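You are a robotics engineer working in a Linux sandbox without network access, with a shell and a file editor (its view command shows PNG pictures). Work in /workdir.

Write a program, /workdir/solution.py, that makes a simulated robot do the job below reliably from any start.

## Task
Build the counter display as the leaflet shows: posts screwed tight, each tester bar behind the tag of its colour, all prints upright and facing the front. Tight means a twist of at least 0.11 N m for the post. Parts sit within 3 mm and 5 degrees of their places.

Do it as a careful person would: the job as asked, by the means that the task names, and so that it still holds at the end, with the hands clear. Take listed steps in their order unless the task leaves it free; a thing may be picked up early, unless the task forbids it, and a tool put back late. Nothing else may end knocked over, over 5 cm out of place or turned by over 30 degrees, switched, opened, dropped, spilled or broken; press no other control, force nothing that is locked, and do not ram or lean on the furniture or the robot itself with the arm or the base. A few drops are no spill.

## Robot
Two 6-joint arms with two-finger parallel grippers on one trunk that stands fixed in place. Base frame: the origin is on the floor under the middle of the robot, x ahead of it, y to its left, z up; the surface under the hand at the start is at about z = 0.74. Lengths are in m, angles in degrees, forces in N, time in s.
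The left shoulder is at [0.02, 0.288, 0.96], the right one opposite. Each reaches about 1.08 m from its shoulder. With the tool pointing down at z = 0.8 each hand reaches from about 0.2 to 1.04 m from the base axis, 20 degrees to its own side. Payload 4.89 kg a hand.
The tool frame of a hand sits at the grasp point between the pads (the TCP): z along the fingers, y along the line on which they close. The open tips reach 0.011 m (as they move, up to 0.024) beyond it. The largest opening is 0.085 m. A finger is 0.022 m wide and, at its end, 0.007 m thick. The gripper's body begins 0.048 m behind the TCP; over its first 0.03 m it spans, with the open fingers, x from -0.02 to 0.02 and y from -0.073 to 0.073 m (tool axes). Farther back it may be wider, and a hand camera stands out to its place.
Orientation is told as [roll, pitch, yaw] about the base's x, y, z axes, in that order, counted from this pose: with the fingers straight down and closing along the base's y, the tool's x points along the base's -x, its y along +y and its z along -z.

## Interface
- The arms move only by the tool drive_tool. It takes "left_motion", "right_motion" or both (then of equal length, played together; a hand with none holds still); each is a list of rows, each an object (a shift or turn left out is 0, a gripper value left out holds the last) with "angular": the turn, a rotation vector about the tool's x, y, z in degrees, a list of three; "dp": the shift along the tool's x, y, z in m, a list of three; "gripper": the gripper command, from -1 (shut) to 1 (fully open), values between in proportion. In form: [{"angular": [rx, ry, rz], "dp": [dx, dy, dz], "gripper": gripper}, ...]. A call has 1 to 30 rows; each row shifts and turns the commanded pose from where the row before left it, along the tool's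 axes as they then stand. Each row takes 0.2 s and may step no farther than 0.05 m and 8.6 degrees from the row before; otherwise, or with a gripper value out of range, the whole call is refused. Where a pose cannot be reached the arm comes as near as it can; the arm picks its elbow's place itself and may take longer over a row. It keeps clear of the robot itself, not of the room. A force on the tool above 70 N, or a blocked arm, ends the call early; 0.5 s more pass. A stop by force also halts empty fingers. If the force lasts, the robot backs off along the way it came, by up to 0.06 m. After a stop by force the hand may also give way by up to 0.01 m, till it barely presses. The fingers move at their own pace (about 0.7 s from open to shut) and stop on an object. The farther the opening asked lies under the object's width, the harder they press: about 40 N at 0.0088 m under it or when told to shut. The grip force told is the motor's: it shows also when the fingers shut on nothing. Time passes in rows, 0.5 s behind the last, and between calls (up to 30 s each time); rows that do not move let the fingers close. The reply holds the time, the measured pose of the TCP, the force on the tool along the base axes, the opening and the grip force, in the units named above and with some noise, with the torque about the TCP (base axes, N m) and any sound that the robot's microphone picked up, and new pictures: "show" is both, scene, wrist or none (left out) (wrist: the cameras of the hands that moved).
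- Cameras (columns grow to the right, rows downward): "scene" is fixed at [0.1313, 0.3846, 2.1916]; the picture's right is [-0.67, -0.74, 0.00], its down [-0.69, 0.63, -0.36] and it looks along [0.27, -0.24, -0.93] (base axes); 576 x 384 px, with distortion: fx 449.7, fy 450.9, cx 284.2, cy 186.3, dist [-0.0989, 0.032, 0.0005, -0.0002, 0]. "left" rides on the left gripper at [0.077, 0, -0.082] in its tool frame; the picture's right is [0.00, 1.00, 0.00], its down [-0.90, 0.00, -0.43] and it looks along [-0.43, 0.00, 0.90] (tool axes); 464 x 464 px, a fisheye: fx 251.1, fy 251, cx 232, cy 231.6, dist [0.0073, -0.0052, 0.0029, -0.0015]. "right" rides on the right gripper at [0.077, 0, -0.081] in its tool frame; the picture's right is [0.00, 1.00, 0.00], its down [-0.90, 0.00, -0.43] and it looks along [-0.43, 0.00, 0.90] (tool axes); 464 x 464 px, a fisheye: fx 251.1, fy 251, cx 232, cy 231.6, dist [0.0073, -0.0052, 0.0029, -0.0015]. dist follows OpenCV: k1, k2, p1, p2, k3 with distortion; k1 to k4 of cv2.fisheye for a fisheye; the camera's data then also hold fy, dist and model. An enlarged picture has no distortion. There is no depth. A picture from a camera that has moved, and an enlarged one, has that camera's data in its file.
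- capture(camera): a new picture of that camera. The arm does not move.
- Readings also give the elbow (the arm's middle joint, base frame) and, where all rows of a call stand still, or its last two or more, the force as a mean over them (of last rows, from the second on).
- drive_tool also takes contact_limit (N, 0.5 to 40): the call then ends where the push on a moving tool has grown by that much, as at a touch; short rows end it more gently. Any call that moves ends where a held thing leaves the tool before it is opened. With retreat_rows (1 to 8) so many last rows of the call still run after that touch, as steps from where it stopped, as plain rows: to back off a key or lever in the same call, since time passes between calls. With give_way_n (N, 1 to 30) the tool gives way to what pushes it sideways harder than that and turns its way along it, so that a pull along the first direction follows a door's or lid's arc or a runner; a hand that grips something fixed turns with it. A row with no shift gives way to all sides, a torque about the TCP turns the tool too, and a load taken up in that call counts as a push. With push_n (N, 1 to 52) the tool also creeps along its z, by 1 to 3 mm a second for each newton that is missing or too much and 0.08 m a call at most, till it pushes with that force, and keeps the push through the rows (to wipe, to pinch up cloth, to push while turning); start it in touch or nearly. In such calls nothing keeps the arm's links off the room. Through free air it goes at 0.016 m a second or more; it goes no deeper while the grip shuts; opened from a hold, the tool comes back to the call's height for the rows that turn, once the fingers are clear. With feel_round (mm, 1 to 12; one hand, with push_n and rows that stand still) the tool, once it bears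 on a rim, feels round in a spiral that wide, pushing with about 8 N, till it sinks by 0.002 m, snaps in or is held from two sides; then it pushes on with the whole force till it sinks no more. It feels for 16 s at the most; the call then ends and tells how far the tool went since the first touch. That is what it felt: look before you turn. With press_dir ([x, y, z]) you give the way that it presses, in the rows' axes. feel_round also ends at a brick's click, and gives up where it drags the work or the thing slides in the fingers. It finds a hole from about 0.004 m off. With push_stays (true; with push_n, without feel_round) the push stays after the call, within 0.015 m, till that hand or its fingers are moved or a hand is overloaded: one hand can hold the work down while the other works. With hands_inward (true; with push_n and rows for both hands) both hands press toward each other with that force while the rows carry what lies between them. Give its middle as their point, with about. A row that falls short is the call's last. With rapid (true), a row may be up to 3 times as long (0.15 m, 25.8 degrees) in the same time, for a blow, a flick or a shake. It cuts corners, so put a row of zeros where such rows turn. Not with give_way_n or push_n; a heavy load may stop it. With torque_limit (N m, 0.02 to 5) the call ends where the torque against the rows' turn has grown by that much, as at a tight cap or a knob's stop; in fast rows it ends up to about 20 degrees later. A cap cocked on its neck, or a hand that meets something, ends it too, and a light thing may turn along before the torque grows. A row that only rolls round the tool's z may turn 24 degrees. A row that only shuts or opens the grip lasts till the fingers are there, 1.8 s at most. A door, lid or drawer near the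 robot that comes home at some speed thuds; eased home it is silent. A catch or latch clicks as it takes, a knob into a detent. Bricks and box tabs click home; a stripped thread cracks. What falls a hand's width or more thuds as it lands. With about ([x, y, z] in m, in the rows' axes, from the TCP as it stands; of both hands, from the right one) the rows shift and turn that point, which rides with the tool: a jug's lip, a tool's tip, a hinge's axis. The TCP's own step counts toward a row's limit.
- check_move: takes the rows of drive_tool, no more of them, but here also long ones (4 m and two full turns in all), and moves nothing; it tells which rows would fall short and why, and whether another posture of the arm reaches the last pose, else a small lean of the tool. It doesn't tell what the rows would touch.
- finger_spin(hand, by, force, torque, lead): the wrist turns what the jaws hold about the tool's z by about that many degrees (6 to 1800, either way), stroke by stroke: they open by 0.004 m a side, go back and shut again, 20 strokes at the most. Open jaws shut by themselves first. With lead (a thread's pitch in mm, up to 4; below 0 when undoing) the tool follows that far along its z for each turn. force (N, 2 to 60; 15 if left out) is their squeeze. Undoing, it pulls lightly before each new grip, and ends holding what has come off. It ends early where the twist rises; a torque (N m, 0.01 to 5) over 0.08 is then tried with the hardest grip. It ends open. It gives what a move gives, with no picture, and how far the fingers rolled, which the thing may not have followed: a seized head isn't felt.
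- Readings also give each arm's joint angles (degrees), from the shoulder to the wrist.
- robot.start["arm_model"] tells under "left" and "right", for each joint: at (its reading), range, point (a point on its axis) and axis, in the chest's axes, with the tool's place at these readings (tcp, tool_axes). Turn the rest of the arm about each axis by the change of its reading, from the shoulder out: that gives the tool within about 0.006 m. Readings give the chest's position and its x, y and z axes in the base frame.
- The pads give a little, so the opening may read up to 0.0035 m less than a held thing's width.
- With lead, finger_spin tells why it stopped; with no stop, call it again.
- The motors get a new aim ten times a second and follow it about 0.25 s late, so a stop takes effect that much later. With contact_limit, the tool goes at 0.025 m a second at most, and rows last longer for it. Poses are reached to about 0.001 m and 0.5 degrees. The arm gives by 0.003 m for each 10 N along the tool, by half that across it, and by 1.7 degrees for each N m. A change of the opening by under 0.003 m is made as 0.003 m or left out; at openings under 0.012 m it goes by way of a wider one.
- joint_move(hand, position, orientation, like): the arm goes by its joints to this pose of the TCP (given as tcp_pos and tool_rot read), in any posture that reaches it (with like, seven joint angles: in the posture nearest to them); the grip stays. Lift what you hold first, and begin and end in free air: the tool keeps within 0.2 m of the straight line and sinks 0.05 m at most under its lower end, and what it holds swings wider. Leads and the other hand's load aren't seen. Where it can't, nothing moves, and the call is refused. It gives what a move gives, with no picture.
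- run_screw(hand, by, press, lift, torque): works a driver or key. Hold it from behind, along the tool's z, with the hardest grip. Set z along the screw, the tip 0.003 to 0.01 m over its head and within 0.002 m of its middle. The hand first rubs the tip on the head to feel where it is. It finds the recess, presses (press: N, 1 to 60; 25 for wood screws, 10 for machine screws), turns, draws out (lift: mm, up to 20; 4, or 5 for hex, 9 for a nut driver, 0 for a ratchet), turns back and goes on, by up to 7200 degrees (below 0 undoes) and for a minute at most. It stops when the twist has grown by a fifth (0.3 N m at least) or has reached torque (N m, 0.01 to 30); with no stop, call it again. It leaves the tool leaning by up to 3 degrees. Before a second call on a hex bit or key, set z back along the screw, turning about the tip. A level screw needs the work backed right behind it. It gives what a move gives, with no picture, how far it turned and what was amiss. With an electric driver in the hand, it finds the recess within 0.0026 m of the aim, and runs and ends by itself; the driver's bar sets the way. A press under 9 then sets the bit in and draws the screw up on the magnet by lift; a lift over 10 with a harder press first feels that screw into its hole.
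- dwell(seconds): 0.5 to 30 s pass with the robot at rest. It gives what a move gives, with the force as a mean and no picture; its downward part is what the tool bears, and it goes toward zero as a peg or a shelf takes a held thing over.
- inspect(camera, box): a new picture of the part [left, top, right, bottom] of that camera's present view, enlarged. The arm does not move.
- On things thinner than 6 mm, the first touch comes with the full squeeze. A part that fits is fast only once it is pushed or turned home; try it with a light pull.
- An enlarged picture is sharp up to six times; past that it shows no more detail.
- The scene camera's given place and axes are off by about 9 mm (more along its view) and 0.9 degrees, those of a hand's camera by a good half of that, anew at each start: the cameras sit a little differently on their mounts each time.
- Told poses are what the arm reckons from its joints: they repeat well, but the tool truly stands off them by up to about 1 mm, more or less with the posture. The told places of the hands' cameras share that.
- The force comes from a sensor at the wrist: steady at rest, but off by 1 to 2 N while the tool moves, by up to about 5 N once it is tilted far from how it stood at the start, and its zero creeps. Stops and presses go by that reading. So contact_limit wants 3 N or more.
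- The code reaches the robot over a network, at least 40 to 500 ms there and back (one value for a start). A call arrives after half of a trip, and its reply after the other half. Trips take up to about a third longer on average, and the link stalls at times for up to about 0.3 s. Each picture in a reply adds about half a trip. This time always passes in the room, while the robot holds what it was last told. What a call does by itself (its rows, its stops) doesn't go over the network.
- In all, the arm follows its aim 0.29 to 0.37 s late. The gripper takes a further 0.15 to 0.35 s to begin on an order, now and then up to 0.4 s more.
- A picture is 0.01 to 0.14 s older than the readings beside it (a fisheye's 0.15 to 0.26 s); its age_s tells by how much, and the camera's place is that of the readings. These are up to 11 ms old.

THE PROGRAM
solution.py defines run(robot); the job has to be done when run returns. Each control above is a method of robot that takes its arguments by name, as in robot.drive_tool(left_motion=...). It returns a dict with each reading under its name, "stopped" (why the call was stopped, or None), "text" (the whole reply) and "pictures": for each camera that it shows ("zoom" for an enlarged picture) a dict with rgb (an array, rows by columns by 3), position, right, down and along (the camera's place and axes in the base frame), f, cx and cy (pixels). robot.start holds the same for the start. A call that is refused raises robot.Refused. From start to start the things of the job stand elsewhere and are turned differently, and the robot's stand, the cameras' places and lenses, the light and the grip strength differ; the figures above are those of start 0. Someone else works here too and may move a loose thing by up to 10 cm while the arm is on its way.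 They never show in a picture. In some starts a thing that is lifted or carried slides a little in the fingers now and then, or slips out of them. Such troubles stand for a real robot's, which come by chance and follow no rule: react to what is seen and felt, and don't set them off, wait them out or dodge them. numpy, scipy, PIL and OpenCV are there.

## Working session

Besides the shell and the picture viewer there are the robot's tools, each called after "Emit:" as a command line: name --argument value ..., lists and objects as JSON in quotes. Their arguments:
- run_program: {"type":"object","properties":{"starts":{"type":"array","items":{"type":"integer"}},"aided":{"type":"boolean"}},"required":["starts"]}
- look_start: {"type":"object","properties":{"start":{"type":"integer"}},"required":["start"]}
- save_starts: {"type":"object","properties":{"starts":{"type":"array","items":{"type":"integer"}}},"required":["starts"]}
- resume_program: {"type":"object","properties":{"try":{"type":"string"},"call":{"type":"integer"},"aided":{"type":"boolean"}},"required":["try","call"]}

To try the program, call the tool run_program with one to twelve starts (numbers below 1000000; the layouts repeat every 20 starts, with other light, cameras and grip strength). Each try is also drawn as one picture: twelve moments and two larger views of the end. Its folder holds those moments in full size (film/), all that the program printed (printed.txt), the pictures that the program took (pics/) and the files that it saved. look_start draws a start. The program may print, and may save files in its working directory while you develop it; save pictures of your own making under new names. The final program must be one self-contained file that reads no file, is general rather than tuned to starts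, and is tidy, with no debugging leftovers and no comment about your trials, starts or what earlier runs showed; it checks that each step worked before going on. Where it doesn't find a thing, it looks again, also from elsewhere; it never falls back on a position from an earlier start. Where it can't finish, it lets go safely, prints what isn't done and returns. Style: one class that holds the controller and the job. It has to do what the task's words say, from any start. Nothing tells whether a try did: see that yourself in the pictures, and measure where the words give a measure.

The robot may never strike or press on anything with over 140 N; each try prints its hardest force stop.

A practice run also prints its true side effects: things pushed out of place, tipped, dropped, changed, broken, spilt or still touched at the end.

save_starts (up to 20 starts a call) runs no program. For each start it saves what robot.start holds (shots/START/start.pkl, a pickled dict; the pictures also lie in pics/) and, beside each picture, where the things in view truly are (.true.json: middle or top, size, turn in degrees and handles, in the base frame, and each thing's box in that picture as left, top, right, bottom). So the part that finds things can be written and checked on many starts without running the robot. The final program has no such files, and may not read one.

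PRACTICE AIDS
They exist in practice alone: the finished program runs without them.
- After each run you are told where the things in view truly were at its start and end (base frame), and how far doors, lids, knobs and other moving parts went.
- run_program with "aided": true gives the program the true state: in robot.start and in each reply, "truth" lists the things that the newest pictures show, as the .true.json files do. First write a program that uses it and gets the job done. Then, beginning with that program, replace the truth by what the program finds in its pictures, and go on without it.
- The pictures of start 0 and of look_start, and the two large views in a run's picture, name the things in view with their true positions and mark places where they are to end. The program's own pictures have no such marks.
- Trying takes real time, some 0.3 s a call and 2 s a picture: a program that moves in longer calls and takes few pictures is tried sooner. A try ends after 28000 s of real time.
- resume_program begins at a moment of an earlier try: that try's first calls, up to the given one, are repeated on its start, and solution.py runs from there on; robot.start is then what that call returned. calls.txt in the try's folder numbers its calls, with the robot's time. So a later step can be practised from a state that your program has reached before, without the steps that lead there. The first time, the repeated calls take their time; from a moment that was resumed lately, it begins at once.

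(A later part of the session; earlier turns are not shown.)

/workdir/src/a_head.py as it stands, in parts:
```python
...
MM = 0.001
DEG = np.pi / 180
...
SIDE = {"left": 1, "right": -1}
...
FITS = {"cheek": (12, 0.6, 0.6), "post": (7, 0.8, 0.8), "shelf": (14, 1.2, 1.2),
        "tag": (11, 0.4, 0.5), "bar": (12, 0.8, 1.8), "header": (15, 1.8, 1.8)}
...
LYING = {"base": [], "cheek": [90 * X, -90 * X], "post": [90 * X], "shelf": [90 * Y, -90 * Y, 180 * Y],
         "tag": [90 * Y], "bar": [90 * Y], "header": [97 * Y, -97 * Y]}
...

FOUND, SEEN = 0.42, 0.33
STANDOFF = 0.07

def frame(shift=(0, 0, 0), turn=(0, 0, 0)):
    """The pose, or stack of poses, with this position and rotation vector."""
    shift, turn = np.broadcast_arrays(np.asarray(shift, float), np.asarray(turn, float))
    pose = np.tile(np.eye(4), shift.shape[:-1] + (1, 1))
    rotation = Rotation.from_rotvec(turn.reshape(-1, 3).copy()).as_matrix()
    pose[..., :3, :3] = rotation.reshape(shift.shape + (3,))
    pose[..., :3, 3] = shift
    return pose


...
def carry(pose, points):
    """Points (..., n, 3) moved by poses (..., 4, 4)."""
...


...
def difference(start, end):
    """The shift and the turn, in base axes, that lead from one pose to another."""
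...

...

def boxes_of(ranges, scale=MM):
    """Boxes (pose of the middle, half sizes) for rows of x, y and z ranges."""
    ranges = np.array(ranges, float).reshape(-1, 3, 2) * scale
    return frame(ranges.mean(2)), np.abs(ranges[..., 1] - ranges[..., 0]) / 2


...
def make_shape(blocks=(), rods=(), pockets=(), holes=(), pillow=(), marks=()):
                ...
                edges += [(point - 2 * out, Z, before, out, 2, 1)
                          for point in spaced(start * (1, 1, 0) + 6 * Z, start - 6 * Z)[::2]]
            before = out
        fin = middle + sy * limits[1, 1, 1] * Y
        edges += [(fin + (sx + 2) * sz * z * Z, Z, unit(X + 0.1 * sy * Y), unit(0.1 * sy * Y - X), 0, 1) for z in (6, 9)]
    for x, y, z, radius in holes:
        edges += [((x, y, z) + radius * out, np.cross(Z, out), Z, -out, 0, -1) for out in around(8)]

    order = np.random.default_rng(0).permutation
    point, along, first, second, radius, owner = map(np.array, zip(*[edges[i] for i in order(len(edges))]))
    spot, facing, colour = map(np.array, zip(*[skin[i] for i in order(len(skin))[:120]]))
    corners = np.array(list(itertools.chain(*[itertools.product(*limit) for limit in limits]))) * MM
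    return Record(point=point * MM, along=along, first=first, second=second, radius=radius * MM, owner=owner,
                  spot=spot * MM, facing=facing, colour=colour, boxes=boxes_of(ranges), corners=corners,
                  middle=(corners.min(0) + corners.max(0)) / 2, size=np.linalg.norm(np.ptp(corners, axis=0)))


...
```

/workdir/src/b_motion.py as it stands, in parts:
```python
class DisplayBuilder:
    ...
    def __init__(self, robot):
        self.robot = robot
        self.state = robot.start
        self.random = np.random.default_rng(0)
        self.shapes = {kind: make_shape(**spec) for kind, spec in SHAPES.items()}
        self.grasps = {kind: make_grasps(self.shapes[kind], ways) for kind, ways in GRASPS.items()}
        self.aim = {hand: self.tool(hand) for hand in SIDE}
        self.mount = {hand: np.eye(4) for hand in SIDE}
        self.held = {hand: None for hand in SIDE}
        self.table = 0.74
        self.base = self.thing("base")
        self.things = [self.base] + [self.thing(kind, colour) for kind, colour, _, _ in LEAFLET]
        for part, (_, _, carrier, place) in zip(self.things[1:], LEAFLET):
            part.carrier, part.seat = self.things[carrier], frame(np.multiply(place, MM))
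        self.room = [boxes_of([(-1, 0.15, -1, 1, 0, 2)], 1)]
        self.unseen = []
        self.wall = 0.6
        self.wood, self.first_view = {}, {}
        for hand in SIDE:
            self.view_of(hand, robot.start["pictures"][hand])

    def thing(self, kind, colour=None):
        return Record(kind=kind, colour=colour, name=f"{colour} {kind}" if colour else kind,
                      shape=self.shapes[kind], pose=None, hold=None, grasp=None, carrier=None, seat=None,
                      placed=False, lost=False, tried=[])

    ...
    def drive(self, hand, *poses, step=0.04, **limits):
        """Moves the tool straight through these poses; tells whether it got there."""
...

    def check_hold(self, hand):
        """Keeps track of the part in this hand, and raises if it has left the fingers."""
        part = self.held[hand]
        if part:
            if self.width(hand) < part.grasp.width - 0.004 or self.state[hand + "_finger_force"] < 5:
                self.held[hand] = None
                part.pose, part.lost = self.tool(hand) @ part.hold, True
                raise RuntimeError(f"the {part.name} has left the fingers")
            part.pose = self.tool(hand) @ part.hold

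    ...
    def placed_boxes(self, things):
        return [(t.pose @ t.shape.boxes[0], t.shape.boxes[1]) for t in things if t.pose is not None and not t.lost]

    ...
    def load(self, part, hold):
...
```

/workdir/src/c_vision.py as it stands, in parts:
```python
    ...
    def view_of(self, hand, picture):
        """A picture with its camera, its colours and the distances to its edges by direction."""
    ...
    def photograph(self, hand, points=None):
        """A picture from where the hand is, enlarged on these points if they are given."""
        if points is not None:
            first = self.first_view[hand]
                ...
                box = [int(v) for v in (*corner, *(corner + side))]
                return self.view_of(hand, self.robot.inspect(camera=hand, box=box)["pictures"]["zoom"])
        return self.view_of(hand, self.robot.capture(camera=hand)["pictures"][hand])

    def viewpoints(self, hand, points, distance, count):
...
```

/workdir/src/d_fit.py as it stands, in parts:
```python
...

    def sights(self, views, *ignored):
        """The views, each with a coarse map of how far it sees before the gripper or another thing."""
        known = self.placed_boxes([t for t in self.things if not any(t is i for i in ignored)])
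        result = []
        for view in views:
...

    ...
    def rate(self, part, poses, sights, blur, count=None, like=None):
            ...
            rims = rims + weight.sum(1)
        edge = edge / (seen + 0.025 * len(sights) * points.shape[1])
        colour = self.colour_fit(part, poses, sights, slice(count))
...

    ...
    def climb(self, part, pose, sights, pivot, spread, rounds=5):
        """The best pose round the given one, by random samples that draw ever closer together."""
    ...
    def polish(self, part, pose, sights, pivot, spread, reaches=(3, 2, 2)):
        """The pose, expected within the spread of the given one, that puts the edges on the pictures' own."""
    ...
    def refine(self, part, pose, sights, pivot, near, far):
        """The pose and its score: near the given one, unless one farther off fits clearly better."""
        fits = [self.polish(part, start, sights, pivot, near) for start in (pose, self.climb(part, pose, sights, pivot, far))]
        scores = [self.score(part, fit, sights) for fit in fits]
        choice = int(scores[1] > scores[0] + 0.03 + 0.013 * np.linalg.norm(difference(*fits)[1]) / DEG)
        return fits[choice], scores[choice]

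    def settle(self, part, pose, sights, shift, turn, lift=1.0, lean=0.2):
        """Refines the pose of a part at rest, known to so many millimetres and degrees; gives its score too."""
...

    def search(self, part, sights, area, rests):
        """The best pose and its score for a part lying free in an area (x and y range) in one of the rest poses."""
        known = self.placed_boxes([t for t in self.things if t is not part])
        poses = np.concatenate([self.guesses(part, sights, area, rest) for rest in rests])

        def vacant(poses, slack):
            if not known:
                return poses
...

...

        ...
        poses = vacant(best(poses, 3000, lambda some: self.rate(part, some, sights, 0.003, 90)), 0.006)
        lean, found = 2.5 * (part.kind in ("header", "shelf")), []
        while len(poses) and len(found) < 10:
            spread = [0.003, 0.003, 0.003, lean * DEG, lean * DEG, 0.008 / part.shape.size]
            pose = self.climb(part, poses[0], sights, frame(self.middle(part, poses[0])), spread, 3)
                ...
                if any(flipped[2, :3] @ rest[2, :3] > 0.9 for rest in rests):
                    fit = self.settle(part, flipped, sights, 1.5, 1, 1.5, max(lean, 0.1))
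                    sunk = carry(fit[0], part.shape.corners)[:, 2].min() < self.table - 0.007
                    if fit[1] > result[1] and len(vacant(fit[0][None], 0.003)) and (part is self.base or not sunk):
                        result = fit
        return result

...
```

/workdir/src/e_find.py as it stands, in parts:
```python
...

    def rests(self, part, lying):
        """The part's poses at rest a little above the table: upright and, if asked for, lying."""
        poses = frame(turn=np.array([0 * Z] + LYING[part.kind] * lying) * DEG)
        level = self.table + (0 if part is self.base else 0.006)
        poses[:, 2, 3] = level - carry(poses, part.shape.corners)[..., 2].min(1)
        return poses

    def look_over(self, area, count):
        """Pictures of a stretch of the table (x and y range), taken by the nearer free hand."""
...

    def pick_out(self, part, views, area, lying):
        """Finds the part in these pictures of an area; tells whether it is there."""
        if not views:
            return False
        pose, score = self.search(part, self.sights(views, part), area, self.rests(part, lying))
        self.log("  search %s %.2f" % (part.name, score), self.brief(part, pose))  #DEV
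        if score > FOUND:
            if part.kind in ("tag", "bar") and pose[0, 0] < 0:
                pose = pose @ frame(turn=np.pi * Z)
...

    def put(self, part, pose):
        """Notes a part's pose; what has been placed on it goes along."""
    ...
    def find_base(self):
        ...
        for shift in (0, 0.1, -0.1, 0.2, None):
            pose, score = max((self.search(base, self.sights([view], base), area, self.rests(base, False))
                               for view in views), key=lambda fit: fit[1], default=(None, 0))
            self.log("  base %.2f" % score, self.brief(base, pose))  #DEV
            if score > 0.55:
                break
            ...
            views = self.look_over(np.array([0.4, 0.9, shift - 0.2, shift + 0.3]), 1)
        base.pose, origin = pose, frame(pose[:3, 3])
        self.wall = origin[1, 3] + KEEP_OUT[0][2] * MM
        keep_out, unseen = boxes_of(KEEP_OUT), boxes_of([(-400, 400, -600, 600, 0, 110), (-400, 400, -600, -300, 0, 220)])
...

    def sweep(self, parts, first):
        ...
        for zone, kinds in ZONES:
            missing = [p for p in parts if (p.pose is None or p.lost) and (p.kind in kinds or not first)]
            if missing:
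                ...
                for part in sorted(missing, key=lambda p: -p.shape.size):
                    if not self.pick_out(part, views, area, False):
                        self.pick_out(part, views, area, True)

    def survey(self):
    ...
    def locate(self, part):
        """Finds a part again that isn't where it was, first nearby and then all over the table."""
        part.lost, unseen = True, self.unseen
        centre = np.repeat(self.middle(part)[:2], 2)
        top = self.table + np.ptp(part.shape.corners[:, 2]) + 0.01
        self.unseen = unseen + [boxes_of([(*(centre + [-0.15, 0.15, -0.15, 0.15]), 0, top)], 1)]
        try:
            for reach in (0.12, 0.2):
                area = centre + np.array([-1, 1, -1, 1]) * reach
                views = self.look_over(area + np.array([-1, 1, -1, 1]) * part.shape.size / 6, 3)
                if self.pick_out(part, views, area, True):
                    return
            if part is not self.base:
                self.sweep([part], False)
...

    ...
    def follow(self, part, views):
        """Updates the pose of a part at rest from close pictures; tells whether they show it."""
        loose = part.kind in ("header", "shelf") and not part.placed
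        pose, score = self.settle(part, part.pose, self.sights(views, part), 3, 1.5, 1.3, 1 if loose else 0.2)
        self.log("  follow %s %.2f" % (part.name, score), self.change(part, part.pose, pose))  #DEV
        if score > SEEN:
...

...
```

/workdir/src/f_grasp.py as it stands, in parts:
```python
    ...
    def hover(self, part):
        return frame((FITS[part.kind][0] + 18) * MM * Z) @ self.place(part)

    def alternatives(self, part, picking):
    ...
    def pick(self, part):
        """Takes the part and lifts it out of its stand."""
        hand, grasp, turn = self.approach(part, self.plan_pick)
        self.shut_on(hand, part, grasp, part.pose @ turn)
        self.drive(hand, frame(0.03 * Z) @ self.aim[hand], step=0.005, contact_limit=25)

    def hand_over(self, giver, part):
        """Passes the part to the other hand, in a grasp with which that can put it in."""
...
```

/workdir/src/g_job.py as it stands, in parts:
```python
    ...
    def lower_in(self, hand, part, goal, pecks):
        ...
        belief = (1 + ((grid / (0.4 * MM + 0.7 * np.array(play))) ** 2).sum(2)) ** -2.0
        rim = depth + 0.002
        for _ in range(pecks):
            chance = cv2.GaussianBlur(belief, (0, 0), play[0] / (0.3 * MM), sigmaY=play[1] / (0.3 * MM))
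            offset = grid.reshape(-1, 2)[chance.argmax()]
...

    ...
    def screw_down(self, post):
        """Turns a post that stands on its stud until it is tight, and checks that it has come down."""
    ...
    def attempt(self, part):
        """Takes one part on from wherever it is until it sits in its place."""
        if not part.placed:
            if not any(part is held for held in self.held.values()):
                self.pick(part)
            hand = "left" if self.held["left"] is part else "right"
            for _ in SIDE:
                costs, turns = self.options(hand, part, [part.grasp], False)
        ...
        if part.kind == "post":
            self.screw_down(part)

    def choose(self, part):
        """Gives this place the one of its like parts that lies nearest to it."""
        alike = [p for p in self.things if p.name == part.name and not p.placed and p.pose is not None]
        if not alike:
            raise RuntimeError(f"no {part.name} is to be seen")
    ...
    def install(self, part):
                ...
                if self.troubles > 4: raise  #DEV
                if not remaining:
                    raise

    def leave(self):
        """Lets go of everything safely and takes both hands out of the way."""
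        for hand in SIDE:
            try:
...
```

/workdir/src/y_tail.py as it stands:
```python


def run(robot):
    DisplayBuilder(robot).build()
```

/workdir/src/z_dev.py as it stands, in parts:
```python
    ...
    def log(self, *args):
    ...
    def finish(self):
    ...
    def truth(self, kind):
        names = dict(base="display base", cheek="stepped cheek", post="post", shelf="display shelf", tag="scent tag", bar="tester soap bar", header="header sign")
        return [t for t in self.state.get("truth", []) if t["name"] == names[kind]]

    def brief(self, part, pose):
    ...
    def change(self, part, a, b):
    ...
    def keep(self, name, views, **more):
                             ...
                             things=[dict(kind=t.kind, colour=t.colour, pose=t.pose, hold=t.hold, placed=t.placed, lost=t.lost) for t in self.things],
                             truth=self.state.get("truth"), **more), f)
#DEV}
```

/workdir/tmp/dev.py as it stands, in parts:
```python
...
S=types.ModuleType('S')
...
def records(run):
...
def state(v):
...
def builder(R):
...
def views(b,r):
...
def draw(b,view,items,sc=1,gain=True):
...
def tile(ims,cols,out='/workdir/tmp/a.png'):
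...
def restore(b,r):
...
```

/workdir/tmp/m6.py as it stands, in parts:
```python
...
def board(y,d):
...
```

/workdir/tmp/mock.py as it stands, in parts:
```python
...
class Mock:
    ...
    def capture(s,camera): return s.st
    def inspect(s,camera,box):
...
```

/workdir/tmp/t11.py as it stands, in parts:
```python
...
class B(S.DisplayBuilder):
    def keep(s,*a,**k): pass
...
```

```bash
cd /workdir; python - <<'E'
import json,glob
f=sorted(glob.glob('shots/8/pics/*scene*.true.json'))[0]
d=json.load(open(f)); print(type(d), d.keys() if isinstance(d,dict) else '')
L=d if isinstance(d,list) else d.get('things')
for t in L: print({k:v for k,v in t.items() if k!='box'})
E
cat tmp/make.py; sed -n 1,40p tmp/t11.py; cat runs/020_start48/printed.txt | cut -c1-300
```

```text
<class 'dict'> dict_keys(['time_s', 'things'])
{'name': 'stepped cheek', 'centre': [0.653, 0.318, 0.801], 'size': [0.01, 0.132, 0.102], 'yaw': -92.0, 'tilt': 0, 'foot_top_z': [0.75, 0.852]}
{'name': 'stepped cheek', 'centre': [0.652, 0.271, 0.801], 'size': [0.01, 0.132, 0.102], 'yaw': -92.0, 'tilt': 0, 'foot_top_z': [0.75, 0.852]}
{'name': 'display shelf', 'centre': [0.658, 0.48, 0.757], 'size': [0.292, 0.056, 0.018], 'yaw': -2.0, 'tilt': 0, 'foot_top_z': [0.748, 0.766]}
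{'name': 'tester soap bar', 'centre': [0.599, -0.175, 0.78], 'size': [0.115, 0.061, 0.021], 'yaw': -90.0, 'tilt': 90, 'foot_top_z': [0.75, 0.811]}
{'name': 'scent tag', 'centre': [0.711, -0.276, 0.763], 'size': [0.046, 0.006, 0.027], 'yaw': -90.0, 'tilt': 0, 'foot_top_z': [0.75, 0.777]}
{'name': 'tester soap bar', 'centre': [0.711, -0.175, 0.78], 'size': [0.115, 0.061, 0.021], 'yaw': -90.0, 'tilt': 90, 'foot_top_z': [0.75, 0.811]}
{'name': 'scent tag', 'centre': [0.599, -0.276, 0.763], 'size': [0.046, 0.006, 0.027], 'yaw': -90.0, 'tilt': 0, 'foot_top_z': [0.75, 0.777]}
{'name': 'display shelf', 'centre': [0.655, 0.392, 0.757], 'size': [0.292, 0.056, 0.018], 'yaw': -2.0, 'tilt': 0, 'foot_top_z': [0.748, 0.766]}
{'name': 'tester soap bar', 'centre': [0.655, -0.175, 0.78], 'size': [0.115, 0.061, 0.021], 'yaw': -90.0, 'tilt': 90, 'foot_top_z': [0.75, 0.811]}
{'name': 'scent tag', 'centre': [0.543, -0.276, 0.763], 'size': [0.046, 0.006, 0.027], 'yaw': -90.0, 'tilt': 0, 'foot_top_z': [0.75, 0.777]}
{'name': 'tester soap bar', 'centre': [0.543, -0.175, 0.78], 'size': [0.115, 0.061, 0.021], 'yaw': -90.0, 'tilt': 90, 'foot_top_z': [0.75, 0.811]}
{'name': 'scent tag', 'centre': [0.655, -0.276, 0.763], 'size': [0.046, 0.006, 0.027], 'yaw': -90.0, 'tilt': 0, 'foot_top_z': [0.75, 0.777]}
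{'name': 'header sign', 'centre': [0.896, -0.258, 0.749], 'size': [0.248, 0.026, 0.091], 'yaw': 95.0, 'tilt': 97, 'foot_top_z': [0.73, 0.767]}
{'name': 'post', 'centre': [0.558, -0.343, 0.851], 'size': [0.022, 0.022, 0.206], 'yaw': 90.0, 'tilt': 0, 'foot_top_z': [0.748, 0.954]}
{'name': 'post', 'centre': [0.638, -0.343, 0.851], 'size': [0.022, 0.022, 0.206], 'yaw': 90.0, 'tilt': 0, 'foot_top_z': [0.748, 0.954]}
{'name': 'display base', 'centre': [0.693, 0.08, 0.756], 'size': [0.31, 0.208, 0.032], 'yaw': -90.0, 'tilt': 0, 'foot_top_z': [0.74, 0.772]}
import glob,re,sys
s=''.join(open(f).read() for f in sorted(glob.glob('/workdir/src/[a-h]_*.py'))+['/workdir/src/z_dev.py','/workdir/src/y_tail.py'])
if 'final' in sys.argv:
    s=re.sub(r'#DEV\{.*?#DEV\}\n','',s,flags=re.S); s=''.join(l for l in s.splitlines(True) if '#DEV' not in l)
open('/workdir/solution.py','w').write(s); compile(s,'s','exec'); print(len(s.splitlines()),'lines')
from dev import *
from mock import Mock,truth
import re
class B(S.DisplayBuilder):
    def keep(s,*a,**k): pass
    def log(s,*a):
        t=' '.join(map(str,a))
        if 'plan' in t:
            m=re.search(r'plan (.*) (left|right) cost (\S+) width (\S+) along \[(.*?)\]',t); v=np.array(m[5].split(),float)
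            if float(m[3])>.5 or s.verbose: s.out.append(f"{m[1]}:{m[2][0]}{m[3]}/{np.degrees(np.arccos(-v[2])):.0f}")
        elif 'TROUBLE' in t or '!stop' in t: s.out.append(t)
    def photograph(s,h,p=None): return NS(tool=s.tool(h))
    def sights(s,*a): return []
    def search(s,part,sights,area,rests):
        if part is s.base: return s.bp,1
        for p in s.T:
            m=s.middle(p)
            if p.name==part.name and area[0]<m[0]<area[1] and area[2]<m[1]<area[3]: s.T=[q for q in s.T if q is not p]; return p.pose,1
        return None,0
    def calibrate(s,h,c): return len(s.viewpoints(h,S.carry(s.base.pose,s.base.shape.corners),.35,c))>2
    def refine(s,part,pose,*a): return pose,1
    def grip(s,h,w):
        super().grip(h,w or s.want); s.robot.st[h+'_finger_force']=0 if w else 40
    def shut_on(s,h,part,g,pose): s.want=g.width; super().shut_on(h,part,g,pose)
    def hand_over(s,*a): s.out.append('HANDOVER'); super().hand_over(*a)
for i in map(int,sys.argv[1:]):
    m=Mock(i); m.Refused=KeyError; m.finger_spin=lambda **k:{**m.st,'stopped':'rose to the torque'}; t=time.time()
    b=B(m); b.verbose=0; b.out=[]; b.T=true_parts(b,truth(i)); b.bp=S.frame(np.array([p for p in b.T if p.name=='oat bar'][0].truth['centre'])*[1,1,0]+[.15,.255,.74])
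    b.build(); print(i,b.bp[:2,3],m.calls,m.rows,round(time.time()-t),*b.out[:12],flush=True)
Stopped: the base is nowhere to be seen. Not done: header
cpu 227 pecks 21  TROUBLE the base is nowhere to be seen  TROUBLE the header can't be lined up with its place  TROUBLE the base is nowhere to be seen
```

```bash
cd /workdir; python - <<'E'
import json,glob
for i in range(20):
    f=sorted(glob.glob(f'shots/{i}/pics/*scene*.true.json'))[0]
    L=json.load(open(f))['things']
    print(i,[(t['centre'],t['yaw'],t['tilt'],t['foot_top_z']) for t in L if t['name']=='header sign'],sorted(set((t['name'][-5:],t['foot_top_z'][0]) for t in L if t['name']!='header sign' and t['foot_top_z'][0] not in (0.75,0.748,0.74))))
E
```

```text
0 [([0.787, -0.341, 0.785], -102.0, 0, [0.74, 0.831])] []
1 [([0.71, -0.148, 0.791], -134.0, 3, [0.74, 0.842])] []
2 [([0.84, -0.301, 0.792], -44.0, 4, [0.74, 0.844])] []
3 [([0.738, -0.366, 0.791], -107.0, 7, [0.74, 0.843])] []
4 [([0.768, -0.362, 0.791], -168.0, 3, [0.74, 0.842])] []
5 [([0.941, -0.301, 0.785], -93.0, 0, [0.74, 0.831])] []
6 [([0.773, -0.176, 0.791], -155.0, 3, [0.74, 0.842])] []
7 [([0.799, -0.364, 0.785], -105.0, 0, [0.74, 0.831])] []
8 [([0.896, -0.258, 0.749], 95.0, 97, [0.73, 0.767])] []
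9 [([0.823, -0.246, 0.785], 97.0, 0, [0.74, 0.831])] []
10 [([0.798, -0.136, 0.785], -85.0, 0, [0.74, 0.831])] []
11 [([0.767, -0.324, 0.793], 59.0, 0, [0.748, 0.839])] []
12 [([0.909, -0.24, 0.785], -77.0, 0, [0.74, 0.831])] []
13 [([0.867, -0.369, 0.791], 18.0, 3, [0.74, 0.842])] []
14 [([0.792, -0.189, 0.792], -55.0, 5, [0.74, 0.843])] []
15 [([0.734, -0.372, 0.792], 117.0, 6, [0.74, 0.844])] []
16 [([0.738, -0.235, 0.793], -90.0, 0, [0.748, 0.839])] []
17 [([0.885, -0.168, 0.791], -155.0, 3, [0.74, 0.841])] []
18 [([0.83, -0.158, 0.791], -9.0, 2, [0.74, 0.842])] []
19 [([0.816, -0.23, 0.791], 177.0, 3, [0.74, 0.843])] []
```

```bash
cd /workdir; python - <<'E'
import re
def sub(f,a,b,n=1):
    s=open(f).read(); assert s.count(a)>=1,(f,a); assert n==0 or s.count(a)==n,(f,a,s.count(a)); open(f,'w').write(s.replace(a,b))
A,B,C,D,E_,F,G,Z=['src/'+x for x in ('a_head.py','b_motion.py','c_vision.py','d_fit.py','e_find.py','f_grasp.py','g_job.py','z_dev.py')]

sub(A,'FOUND, SEEN = 0.42, 0.33','''# Scores of a fit: worth a closer look, enough to follow a known part, to accept a find, beyond doubt.
MAYBE, SEEN, FOUND, SURE = 0.25, 0.33, 0.44, 0.55''')
sub(A,'''    order = np.random.default_rng(0).permutation
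    point, along, first, second, radius, owner = map(np.array, zip(*[edges[i] for i in order(len(edges))]))
    spot, facing, colour = map(np.array, zip(*[skin[i] for i in order(len(skin))[:120]]))
    corners = np.array(list(itertools.chain(*[itertools.product(*limit) for limit in limits]))) * MM
    return Record(point=point * MM, along=along, first=first, second=second, radius=radius * MM, owner=owner,
                  spot=spot * MM, facing=facing, colour=colour, boxes=boxes_of(ranges), corners=corners,
                  middle=(corners.min(0) + corners.max(0)) / 2, size=np.linalg.norm(np.ptp(corners, axis=0)))
''','''    return packed(edges, skin, limits)


def packed(edges, skin, limits):
    """A shape in metres, its samples shuffled so that any first few stand for the whole."""
    order = np.random.default_rng(0).permutation
    point, along, first, second, radius, owner = map(np.array, zip(*[edges[i] for i in order(len(edges))]))
    spot, facing, colour = map(np.array, zip(*[skin[i] for i in order(len(skin))[:120]]))
    corners = np.array(list(itertools.chain(*[itertools.product(*limit) for limit in limits]))) * MM
    return Record(point=point * MM, along=along, first=first, second=second, radius=radius * MM, owner=owner,
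                  spot=spot * MM, facing=facing, colour=colour, boxes=boxes_of(limits), corners=corners,
                  middle=(corners.min(0) + corners.max(0)) / 2, size=np.linalg.norm(np.ptp(corners, axis=0)),
                  edges=edges, skin=skin, limits=limits)


def assemble(pieces):
    """One shape out of several, each with its shift, without the samples that lie under another piece."""
    edges, skin, limits = [], [], []
    for shape, shift in pieces:
        edges += [(point + shift, *rest, own + len(limits) * (own >= 0)) for point, *rest, own in shape.edges]
        skin += [(point + shift, *rest) for point, *rest in shape.skin]
        limits += list(shape.limits + np.array(shift)[:, None])
    low, high = np.array(limits).transpose(2, 0, 1)

    def covered(point):
        return ((low[:, :2] < point[:2]).all(1) & (point[:2] < high[:, :2]).all(1) & (point[2] < low[:, 2] + 13)).any()

    return packed([edge for edge in edges if not covered(edge[0] + (edge[4] + 1) * (edge[2] + edge[3]))],
                  [spot for spot in skin if not covered(spot[0] + spot[1])], np.array(limits))
''')

sub(B,'''        for part, (_, _, carrier, place) in zip''','''        self.built = self.thing("base")
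        self.built.members = [self.base]
        for part, (_, _, carrier, place) in zip''')
sub(B,'''placed=False, lost=False, tried=[])''','''placed=False, lost=False, tried=[], doubts=[], members=[])''')

sub(D,'''    def sights(self, views, *ignored):
        """The views, each with a coarse map of how far it sees before the gripper or another thing."""
        known = self.placed_boxes([t for t in self.things if not any(t is i for i in ignored)])
''','''    def others(self, part):
        """Boxes of the things whose places are known, but for this one and its members."""
        return self.placed_boxes([t for t in self.things if not any(t is own for own in (part, *part.members))])

    def sights(self, views, part):
        """The views, each with a coarse map of how far it sees before the gripper or a thing other than the part."""
        known = self.others(part)
''')
sub(D,'''        fits = [self.polish(part, start, sights, pivot, near) for start in (pose, self.climb(part, pose, sights, pivot, far))]
        scores = [self.score(part, fit, sights) for fit in fits]
        choice = int(scores[1] > scores[0] + 0.03 + 0.013 * np.linalg.norm(difference(*fits)[1]) / DEG)
        return fits[choice], scores[choice]
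''','''        starts = [pose] + [self.climb(part, pose, sights, pivot, far * np.repeat([1, turn], 3)) for turn in (0, 1)]
        fits = [self.polish(part, start, sights, pivot, near) for start in starts]
        scores = np.array([self.score(part, fit, sights) for fit in fits])
        turns = np.array([np.linalg.norm(difference(fits[0], fit)[1]) / DEG for fit in fits])
        choice = np.argmax(scores - (0, 0.03, 0.03) - 0.013 * turns)
        return fits[choice], scores[choice]
''')
sub(D,'''    def search(self, part, sights, area, rests):
        """The best pose and its score for a part lying free in an area (x and y range) in one of the rest poses."""
        known = self.placed_boxes([t for t in self.things if t is not part])
''','''    def search(self, part, views, area, astray):
        """The best pose and its score for a part in an area (x and y range), in its stand or astray."""
        known, sights, rests = self.others(part), self.sights(views, part), self.rests(part, astray)
''')
sub(D,'''        lean, found = 2.5 * (part.kind in ("header", "shelf")), []
''','''        lift, lean, found = 3 if astray or part.kind == "base" else 1, 2.5 * (part.kind in ("header", "shelf")), []
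''')
sub(D,'spread = [0.003, 0.003, 0.003, lean','spread = [0.003, 0.003, lift * MM, lean')
sub(D,'''                    fit = self.settle(part, flipped, sights, 1.5, 1, 1.5, max(lean, 0.1))
                    sunk = carry(fit[0], part.shape.corners)[:, 2].min() < self.table - 0.007
                    if fit[1] > result[1] and len(vacant(fit[0][None], 0.003)) and (part is self.base or not sunk):
                        result = fit
''','''                    fit, score = self.settle(part, flipped, sights, 1.5, 1, lift / 2, max(lean, 0.1))
                    score -= 0.06 * sum(np.linalg.norm(self.middle(part, fit) - spot) < 0.012 for spot in part.doubts)
                    sunk = part.kind != "base" and carry(fit, part.shape.corners)[:, 2].min() < self.table - 0.007
                    if score > result[1] and len(vacant(fit[None], 0.003)) and not sunk:
                        result = fit, score
''')

sub(E_,'''    def rests(self, part, lying):
        """The part's poses at rest a little above the table: upright and, if asked for, lying."""
        poses = frame(turn=np.array([0 * Z] + LYING[part.kind] * lying) * DEG)
        level = self.table + (0 if part is self.base else 0.006)
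''','''    def rests(self, part, astray):
        """The part's poses at rest: upright in its stand or, astray, any way up on the table or a board."""
        poses = frame(turn=np.array([0 * Z] + LYING[part.kind] * astray) * DEG)
        level = self.table + (0 if part.kind == "base" else 0.004 if astray else 0.009)
''')
sub(E_,'''    def pick_out(self, part, views, area, lying):
        """Finds the part in these pictures of an area; tells whether it is there."""
        if not views:
            return False
        pose, score = self.search(part, self.sights(views, part), area, self.rests(part, lying))
        self.log("  search %s %.2f" % (part.name, score), self.brief(part, pose))  #DEV
        if score > FOUND:
''','''    def seen_as(self, part):
        """What is fitted to the pictures for a part: the base counts as one with the frame built on it."""
        self.built.pose = self.base.pose
        return self.built if part is self.base else part

    def pick_out(self, part, views, area, astray):
        """Finds the part in these pictures of an area, with a closer look if in doubt; tells whether it is there."""
        model = self.seen_as(part)
        pose, score = self.search(model, views, area, astray) if views else (None, 0)
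        self.log("  search %s %.2f" % (part.name, score), self.brief(part, pose))  #DEV
        if MAYBE < score < SURE:
            area = np.repeat(self.middle(model, pose)[:2], 2) + np.array([-1, 1, -1, 1]) * (0.01 + model.shape.size / 3)
            pose, score = self.search(model, self.look_over(area, 2) or views, area, astray)
            self.log("  closer %s %.2f" % (part.name, score), self.brief(part, pose))  #DEV
        if score > FOUND:
''')
sub(E_,'''self.search(base, self.sights([view], base), area, self.rests(base, False))
                               for view in views), key''','''self.search(base, [view], area, False) for view in views),
                              key''')
sub(E_,'if score > 0.55:','if score > SURE:')
sub(E_,'''                    if not self.pick_out(part, views, area, False):
                        self.pick_out(part, views, area, True)
''','''                    if part.kind == "header" or not self.pick_out(part, views, area, False):
                        self.pick_out(part, views, area, True)
''')
sub(E_,'''                if self.pick_out(part, views, area, True):
                    return
''','''                if self.pick_out(part, views, area, False) or self.pick_out(part, views, area, True):
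                    return
''')
sub(E_,'''        loose = part.kind in ("header", "shelf") and not part.placed
        pose, score = self.settle(part, part.pose, self.sights(views, part), 3, 1.5, 1.3, 1 if loose else 0.2)
''','''        model, loose = self.seen_as(part), part.kind in ("header", "shelf") and not part.placed
        pose, score = self.settle(model, part.pose, self.sights(views, model), 3, 1.5, 1.3, 1 if loose else 0.2)
''')
sub(E_,'''self.change(part, part.pose, pose))  #DEV''','''self.change(part, part.pose, pose), self.error(part, pose))  #DEV''',2)

sub(F,'''        return frame((FITS[part.kind][0] + 18) * MM * Z) @ self.place(part)
''','''        """Where the part is held to line it up: over its place, or before it if it would hide the posts."""
        return self.place(part) @ frame(np.array([-45 * (part.kind == "header"), 0, FITS[part.kind][0] + 18]) * MM)
''')
sub(G,'''        rim = depth + 0.002
''','''        rim = depth + 0.002
        self.drive(hand, frame((rim + 0.008) * Z) @ goal, step=0.01)
''')
sub(G,'''self.change(part, part.pose, pose))  #DEV''','''self.change(part, part.pose, pose), self.error(part, pose))  #DEV''')
sub(G,'''            self.screw_down(part)
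''','''            self.screw_down(part)
        if part.carrier is self.base:
            self.built.members.append(part)
            self.built.shape = assemble([(self.base.shape, 0 * Z)]
                                        + [(t.shape, t.seat[:3, 3] / MM) for t in self.built.members[1:]])
''')
sub(G,'''                if not remaining:
                    raise
''','''                if not remaining:
                    raise
                if not (part.placed or part.lost or self.holder(part)):
                    part.doubts.append(self.middle(part))
                    part.lost = True
''')
sub(G,'''            if not any(part is held for held in self.held.values()):
                self.pick(part)
            hand = "left" if self.held["left"] is part else "right"
''','''            hand = self.holder(part) or self.pick(part)
''')
sub(F,'''contact_limit=25)
''','''contact_limit=25)
        return hand
''')
sub(F,'"""Takes the part and lifts it out of its stand."""','"""Takes the part and lifts it out of its stand; gives the hand that holds it."""')
sub(B,'''    def check_hold(self, hand):''','''    def holder(self, part):
        return next((hand for hand in SIDE if self.held[hand] is part), None)

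    def check_hold(self, hand):''')
sub(C,'''                return self.view_of(hand, self.robot.inspect(camera=hand, box=box)["pictures"]["zoom"])
        return self.view_of(hand, self.robot.capture(camera=hand)["pictures"][hand])
''','''                return self.view_of(hand, self.robot.inspect(camera=hand, box=box)["pictures"]["zoom"])
        return self.view_of(hand, self.robot.capture(camera=hand)["pictures"][hand])
''')
sub(B,'''        self.robot = robot
''','''        self.robot = robot
        self.robot = Spy(robot)  #DEV
''')
sub(A,'''def frame(shift''','''#DEV{
class Spy:
    def __init__(self, robot):
        self.inner, self.truth = robot, {}

    def __getattr__(self, name):
        call = getattr(self.inner, name)
        if name not in ("capture", "inspect"):
            return call

        def wrapped(**k):
            reply = call(**k)
            self.truth = reply.get("truth") or (self.truth if name == "inspect" else [])
            return reply
        return wrapped


#DEV}
def frame(shift''')
sub(Z,'''        return [t for t in self.state.get("truth", []) if t["name"] == names[kind]]
''','''        return [t for t in self.robot.truth if t["name"] == names[kind]]

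    def error(self, part, pose):
        T = self.truth(part.kind)
        if not T:
            return ""
        m = self.middle(part, pose)
        t = min(T, key=lambda t: np.linalg.norm(t["centre"] - m))
        return "| err %s y%s t%s" % (((m - t["centre"]) / MM).round(1), t["yaw"], t["tilt"])
''')
sub(Z,'truth=self.state.get("truth")','truth=self.robot.truth')
E
sed -i 's/def search(s,part,sights,area,rests):/def search(s,part,sights,area,rests):/; s/if part is s.base: return s.bp,1/if part.kind=="base": return s.bp,1/' tmp/t11.py
cat > tmp/t15.py <<'E'
from dev import *
R=records('020_start48'); b=builder(R)
ims=[]
for r in R:
    if r['name']=='hover' and r['part'] in('shelf','header','post') or r['name']=='over' and r['clock']>1000:
        restore(b,r); V=views(b,r); b.base.lost=False
        if r['clock']>1000: b.base.pose=good
        else: good=b.base.pose
        b.built.members=[b.base]+[t for t in b.things if t.placed and t.carrier is b.base]
        b.built.shape=S.assemble([(b.base.shape,0*S.Z)]+[(t.shape,t.seat[:3,3]/S.MM) for t in b.built.members[1:]])
        out=[]
        for m in (b.base,b.seen_as(b.base)):
            t=time.time()
            if r['name']=='over': pose,sc=b.search(m,V,r['area'],False)
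            else: pose,sc=b.settle(m,b.base.pose,b.sights(V,m),3,1.5,1.3,.2)
            out+=['%.2f'%sc,b.change(b.base,b.base.pose,pose) if pose is not None else '','%.1fs'%(time.time()-t)]
        print(r['clock'],r['name'],r.get('part'),len(m.shape.point),*out)
        if r['name']=='over' and len(ims)<3: ims+=[draw(b,v,[(m,pose)]) for v in V]
tile(ims,3)
E
cd tmp; python t15.py
```

```text
292.8 hover post 558 0.69 [-1.3  1.3  1.1] [ 0.1 -0.  -0.3] 0.5s 0.55 [-1.5  1.2  1.2] [ 0.2 -0.2 -0.2] 0.5s
460.1 hover post 694 0.76 [1.6 0.9 0.3] [-0.1 -0.  -0.1] 0.6s 0.60 [1.5 1.2 0.2] [-0.2 -0.1 -0.1] 0.6s
626.1 hover shelf 830 0.56 [-0.9 -0.9 -0.2] [0. 0. 0.] 0.5s 0.35 [-0.2 -0.5 -0.5] [-0.   0.1  0.1] 0.5s
656.1 hover shelf 830 0.54 [-2.3  0.7  2.2] [0.6 0.1 0.9] 0.5s 0.32 [ 0.   0.2 -0.3] [0.  0.  0.1] 0.5s
659.1 hover shelf 830 0.54 [ 0.2 -0.   0.3] [-0.  -0.  -0.1] 0.5s 0.33 [ 0.5 -0.   0.2] [-0.   0.1  0.1] 0.5s
699.4 hover shelf 1002 0.55 [0.  0.2 0. ] [ 0. -0. -0.] 0.5s 0.48 [-0.1  0.2  0.5] [0.  0.1 0. ] 0.7s
1076.0 hover header 1174 0.26 [5.1 0.5 1.7] [ 0.3 -0.   2.3] 0.5s 0.37 [0.4 0.4 1.1] [-0.1  0.3  0. ] 0.7s
1102.1 over None 1174 0.17 [43.3 17.4 -2.7] [ 0.  -0.  89.8] 9.8s 0.00  6.1sTraceback (most recent call last):
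  File "/workdir/tmp/t15.py", line 18, in <module>
    if r['name']=='over' and len(ims)<3: ims+=[draw(b,v,[(m,pose)]) for v in V]
                                               ~~~~^^^^^^^^^^^^^^^^
  File "/workdir/tmp/dev.py", line 31, in draw
    P,_,_,sh,_=S.outline(part.shape,pose,eye); px,_,_,free=b.sample(sight,P)
               ~~~~~~~~~^^^^^^^^^^^^^^^^^^^^^
  File "all", line 356, in outline
TypeError: 'NoneType' object is not subscriptable
```

```bash
cd /workdir; cat > tmp/t15.py <<'E'
from dev import *
R=records('020_start48'); b=builder(R)
ims=[]
for r in R:
    if r['name']=='hover' and r['clock'] in (460.1,626.1,699.4,1076.0):
        restore(b,r); V=views(b,r); b.base.lost=False
        b.built.members=[b.base]+[t for t in b.things if t.placed and t.carrier is b.base]
        b.built.shape=S.assemble([(b.base.shape,0*S.Z)]+[(t.shape,t.seat[:3,3]/S.MM) for t in b.built.members[1:]])
        for m in (b.base,b.seen_as(b.base)):
            sc=b.score(m,b.base.pose,b.sights(V,m)); print(r['clock'],sc,np.ravel(b.terms))
        if r['clock']>500: ims+=[draw(b,v,[(m,b.base.pose)]) for v in V]
tile(ims[::2]+ims[1::2],3)
E
cd tmp; python t15.py
```

```text
460.1 0.5107631360993401 [0.54 0.88 0.99 0.16]
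460.1 0.46959746688825915 [0.56 0.68 0.85 0.2 ]
626.1 0.45931622338888334 [0.48 0.86 1.   0.05]
626.1 0.30830635789689664 [0.39 0.66 0.69 0.03]
699.4 0.5405639655365889 [0.62 0.67 1.   0.05]
699.4 0.4490472724444867 [0.64 0.42 0.77 0.09]
1076.0 0.09721154158204315 [0.11 0.78 1.   0.01]
1076.0 0.3424378382744713 [0.62 0.18 0.75 0.12]
```

View /workdir/tmp/a.png

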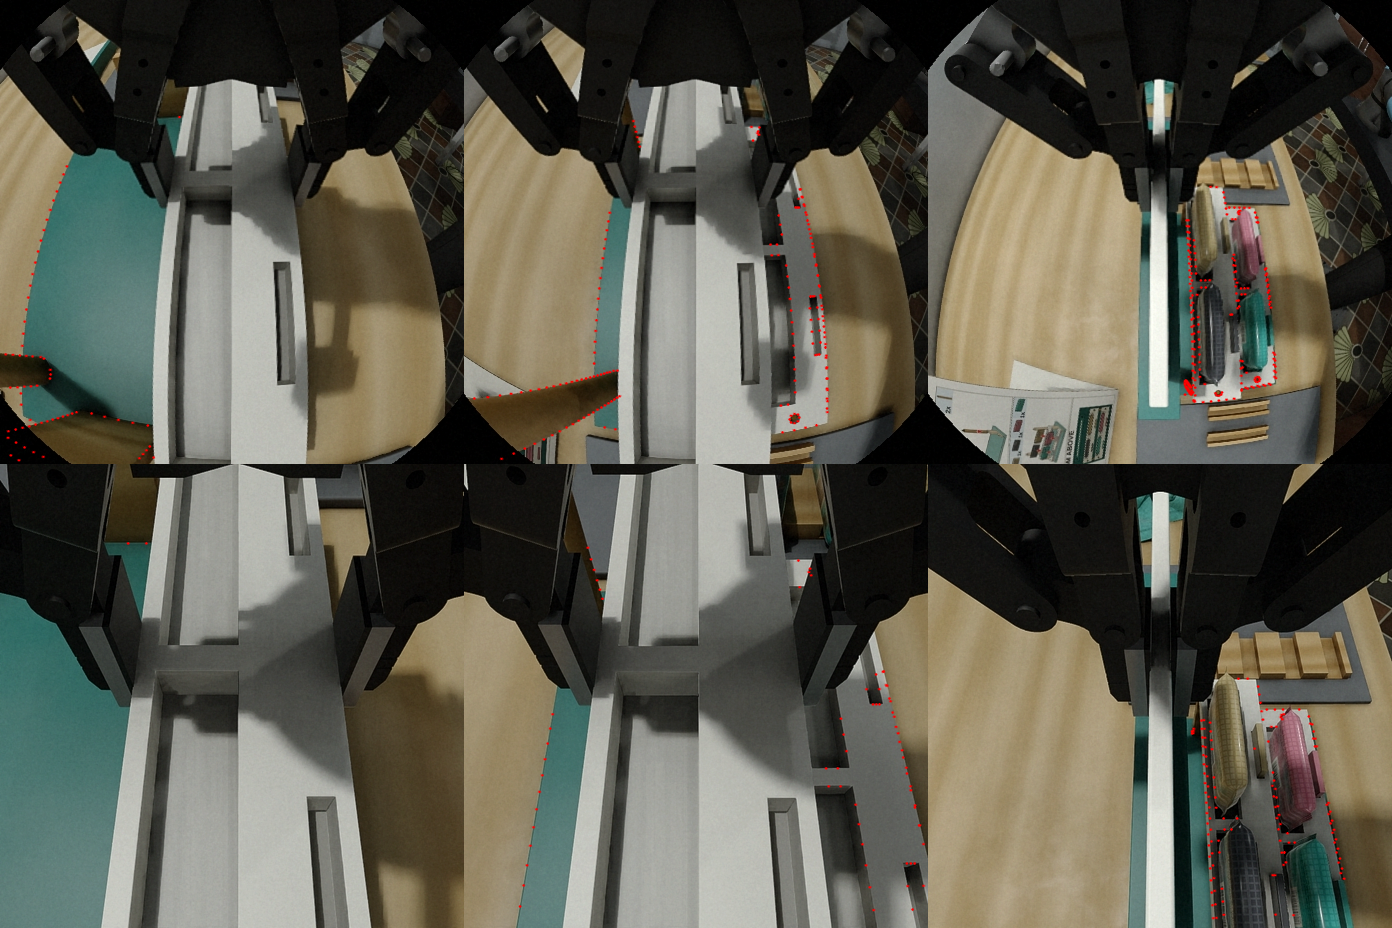

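```bash
cd /workdir; cat > tmp/sub.py <<'E'
def sub(f,a,b,n=1):
    s=open(f).read(); assert s.count(a)>=1,(f,a); assert n==0 or s.count(a)==n,(f,a,s.count(a)); open(f,'w').write(s.replace(a,b))
A,B,C,D,E_,F,G,Z=['/workdir/src/'+x for x in ('a_head.py','b_motion.py','c_vision.py','d_fit.py','e_find.py','f_grasp.py','g_job.py','z_dev.py')]
E
cd tmp; python - <<'E'
from sub import *
sub(A,'[spot for spot in skin if not covered(spot[0] + spot[1])]','[spot for spot in skin if spot[1][2] > 0 and not covered(spot[0] + Z)]')
sub(D,'0.025 * len(sights) * points.shape[1])','0.025 * len(sights) * min(points.shape[1], 400))')
sub(D,'''        def vacant(poses, slack):
            if not known:''','''        def vacant(poses, slack):
            if not known or part.kind == "base":''')
E
cat > t15.py <<'E'
from dev import *
R=records('020_start48'); b=builder(R); print({k:len(s.point) for k,s in b.shapes.items()})
ims=[]
for r in R:
    if r['name']=='hover' and r['part'] in('shelf','header','post') and r['clock']<1100 or r['name']=='over' and r['clock']>1000:
        restore(b,r); V=views(b,r); b.base.lost=False
        if r['clock']>1000: b.base.pose=good
        else: good=b.base.pose
        b.built.members=[b.base]+[t for t in b.things if t.placed and t.carrier is b.base]
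        b.built.shape=S.assemble([(b.base.shape,0*S.Z)]+[(t.shape,t.seat[:3,3]/S.MM) for t in b.built.members[1:]])
        out=[]
        for m in (b.seen_as(b.base),):
            t=time.time()
            if r['name']=='over':
                for q in b.things[7:15]: q.pose=None
                pose,sc=b.search(m,V,r['area'],False)
            else: pose,sc=b.settle(m,b.base.pose,b.sights(V,m),3,1.5,1.3,.2)
            out+=['%.2f'%sc,np.ravel(b.terms),b.change(b.base,b.base.pose,pose) if pose is not None else '','%.1fs'%(time.time()-t)]
        print(r['clock'],r['name'],r.get('part'),len(m.shape.point),*out)
        if r['name']=='over' and len(ims)<3: ims+=[draw(b,v,[(m,pose)]) for v in V]
tile(ims,3)
E
python t15.py
```

```text
{'base': 296, 'cheek': 185, 'post': 156, 'shelf': 256, 'tag': 120, 'bar': 280, 'header': 242}
292.8 hover post 558 0.61 [0.7  0.83 0.79 0.15] [-1.5  1.2  1.2] [ 0.2 -0.2 -0.2] 0.8s
460.1 hover post 694 0.67 [0.76 0.8  0.82 0.2 ] [1.5 1.2 0.2] [-0.2 -0.1 -0.1] 0.7s
626.1 hover shelf 830 0.49 [0.57 0.84 0.7  0.04] [-0.2 -0.5 -0.5] [-0.   0.1  0.1] 0.6s
656.1 hover shelf 830 0.44 [0.52 0.84 0.7  0.04] [ 0.   0.2 -0.3] [0.  0.  0.1] 0.7s
659.1 hover shelf 830 0.48 [0.53 0.84 0.63 0.03] [ 0.5 -0.   0.2] [-0.   0.1  0.1] 0.6s
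699.4 hover shelf 1002 0.62 [0.77 0.53 0.96 0.09] [-0.1  0.2  0.5] [0.  0.1 0. ] 0.8s
1076.0 hover header 1174 0.50 [0.76 0.37 0.75 0.12] [0.4 0.4 1.1] [-0.1  0.3  0. ] 0.7s
1102.1 over None 1174 0.39 [0.33 0.3  0.91 0.36] [0.1 0.3 1.5] [-0.1  0.1 -0.3] 14.0s
1126.5 over None 1174 0.45 [0.35 0.28 0.88 0.38] [0.3 0.2 0.8] [-0.1  0.  -0.2] 13.4s
1196.5 over None 1174 0.41 [0.28 0.25 0.91 0.38] [0.1 0.2 1.6] [-0.1  0.1 -0.2] 14.1s
1220.0 over None 1174 0.45 [0.32 0.3  0.91 0.4 ] [0.7 0.1 1.1] [-0.1 -0.  -0.2] 13.5s
```

```bash
cd /workdir/tmp; python - <<'E'
from sub import *
sub(E_,'''        if MAYBE < score < SURE:
''','''        if MAYBE < score < SURE:
            self.put(part, pose)
''')
sub(B,'placed=False, lost=False,','placed=False, lost=True,')
sub(B,'for t in things if t.pose is not None and not t.lost]','for t in things if not t.lost]')
sub(E_,'if (p.pose is None or p.lost) and (','if p.lost and (')
sub(E_,'''        base.pose, origin = pose, frame(pose[:3, 3])
''','''        base.pose, base.lost, origin = pose, False, frame(pose[:3, 3])
''')
sub(E_,'''        centre = np.repeat(self.middle(part)[:2], 2)
        top = self.table + np.ptp(part.shape.corners[:, 2]) + 0.01
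        self.unseen = unseen + [boxes_of([(*(centre + [-0.15, 0.15, -0.15, 0.15]), 0, top)], 1)]
        try:
            for reach in (0.12, 0.2):
                area = centre + np.array([-1, 1, -1, 1]) * reach
                views = self.look_over(area + np.array([-1, 1, -1, 1]) * part.shape.size / 6, 3)
''','''        shape, middle = self.seen_as(part).shape, self.middle(part)
        top = self.table + np.ptp(shape.corners[:, 2]) + 0.01
        self.unseen = unseen + [boxes_of([(*square(middle, 0.1 + shape.size / 2), 0, top)], 1)]
        try:
            for reach in (0.12, 0.2):
                area, views = square(middle, reach), self.look_over(square(middle, reach + shape.size / 6), 3)
''')
sub(E_,'''            area = np.repeat(self.middle(model, pose)[:2], 2) + np.array([-1, 1, -1, 1]) * (0.01 + model.shape.size / 3)
''','''            area = square(self.middle(model, pose), 0.01 + model.shape.size / 3)
''')
sub(A,'''def boxes_of(''','''def square(middle, reach):
    """The x and y range round a point."""
    return np.repeat(middle[:2], 2) + np.array([-1, 1, -1, 1]) * reach


def boxes_of(''')
E
grep -n "lost" ../src/*.py | cut -c1-170; python t11.py 0 8 12; python make.py
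```

```text
../src/b_motion.py:33:                      placed=False, lost=True, tried=[], doubts=[], members=[])
../src/b_motion.py:79:                part.pose, part.lost = self.tool(hand) @ part.hold, True
../src/b_motion.py:104:        return [(t.pose @ t.shape.boxes[0], t.shape.boxes[1]) for t in things if not t.lost]
../src/e_find.py:40:            part.lost = False
../src/e_find.py:64:        base.pose, base.lost, origin = pose, False, frame(pose[:3, 3])
../src/e_find.py:80:            missing = [p for p in parts if p.lost and (p.kind in kinds or not first)]
../src/e_find.py:96:        part.lost, unseen = True, self.unseen
../src/e_find.py:109:        if part.lost:
../src/f_grasp.py:136:            if part.lost:
../src/f_grasp.py:143:            part.lost = not self.follow(part, views)
../src/f_grasp.py:144:            if not part.lost and self.apart(part, part.pose, expected) < 0.008:
../src/g_job.py:75:        part.pose, part.placed, part.lost = pose, False, score < SEEN
../src/g_job.py:128:        other = min(alike, key=lambda p: np.linalg.norm(self.middle(p) - self.place(part)[:3, 3]) + p.lost)
../src/g_job.py:129:        part.pose, part.lost, other.pose, other.lost = other.pose, other.lost, part.pose, part.lost
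../src/g_job.py:143:                if not (part.placed or part.lost or self.holder(part)):
../src/g_job.py:145:                    part.lost = True
../src/z_dev.py:39:                             things=[dict(kind=t.kind, colour=t.colour, pose=t.pose, hold=t.hold, placed=t.placed, lost=t.lost) for t in self.things],
1432 linesTraceback (most recent call last):
  File "/workdir/tmp/t11.py", line 29, in <module>
    b.build(); print(i,b.bp[:2,3],m.calls,m.rows,round(time.time()-t),*b.out[:12],flush=True)
    ~~~~~~~^^
  File "all", line 1387, in build
  File "all", line 1399, in finish
AttributeError: 'B' object has no attribute 'lines'
```

```bash
cd /workdir/tmp; python - <<'E'
from sub import *
sub(G,'''        if not part.placed:
            hand = self.holder''','''        if self.base.lost:
            self.locate(self.base)
        if not part.placed:
            hand = self.holder''')
sub('/workdir/tmp/t11.py',"    def keep(s,*a,**k): pass\n","    def keep(s,*a,**k): pass\n    def finish(s): pass\n    def error(s,*a): return ''\n")
E
python t11.py 0 8 12 5 17; python make.py
```

```text
0 [0.59 0.03] 210 2024 5 shelf:l0.6/0
8 [0.69 0.08] 219 2198 5 post:r0.6/14 header:r10.6/90 HANDOVER
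12 [ 0.74 -0.02] 210 2039 5 mint bar:r0.6/0 rose bar:r0.6/0 header:r1.7/30
5 [ 0.74 -0.02] 208 2012 5 mint bar:r0.6/0 rose bar:r0.6/0 header:r1.6/30
17 [0.69 0.13] 212 2110 5 post:l1.1/14 header:r1.2/30
1434 lines
```

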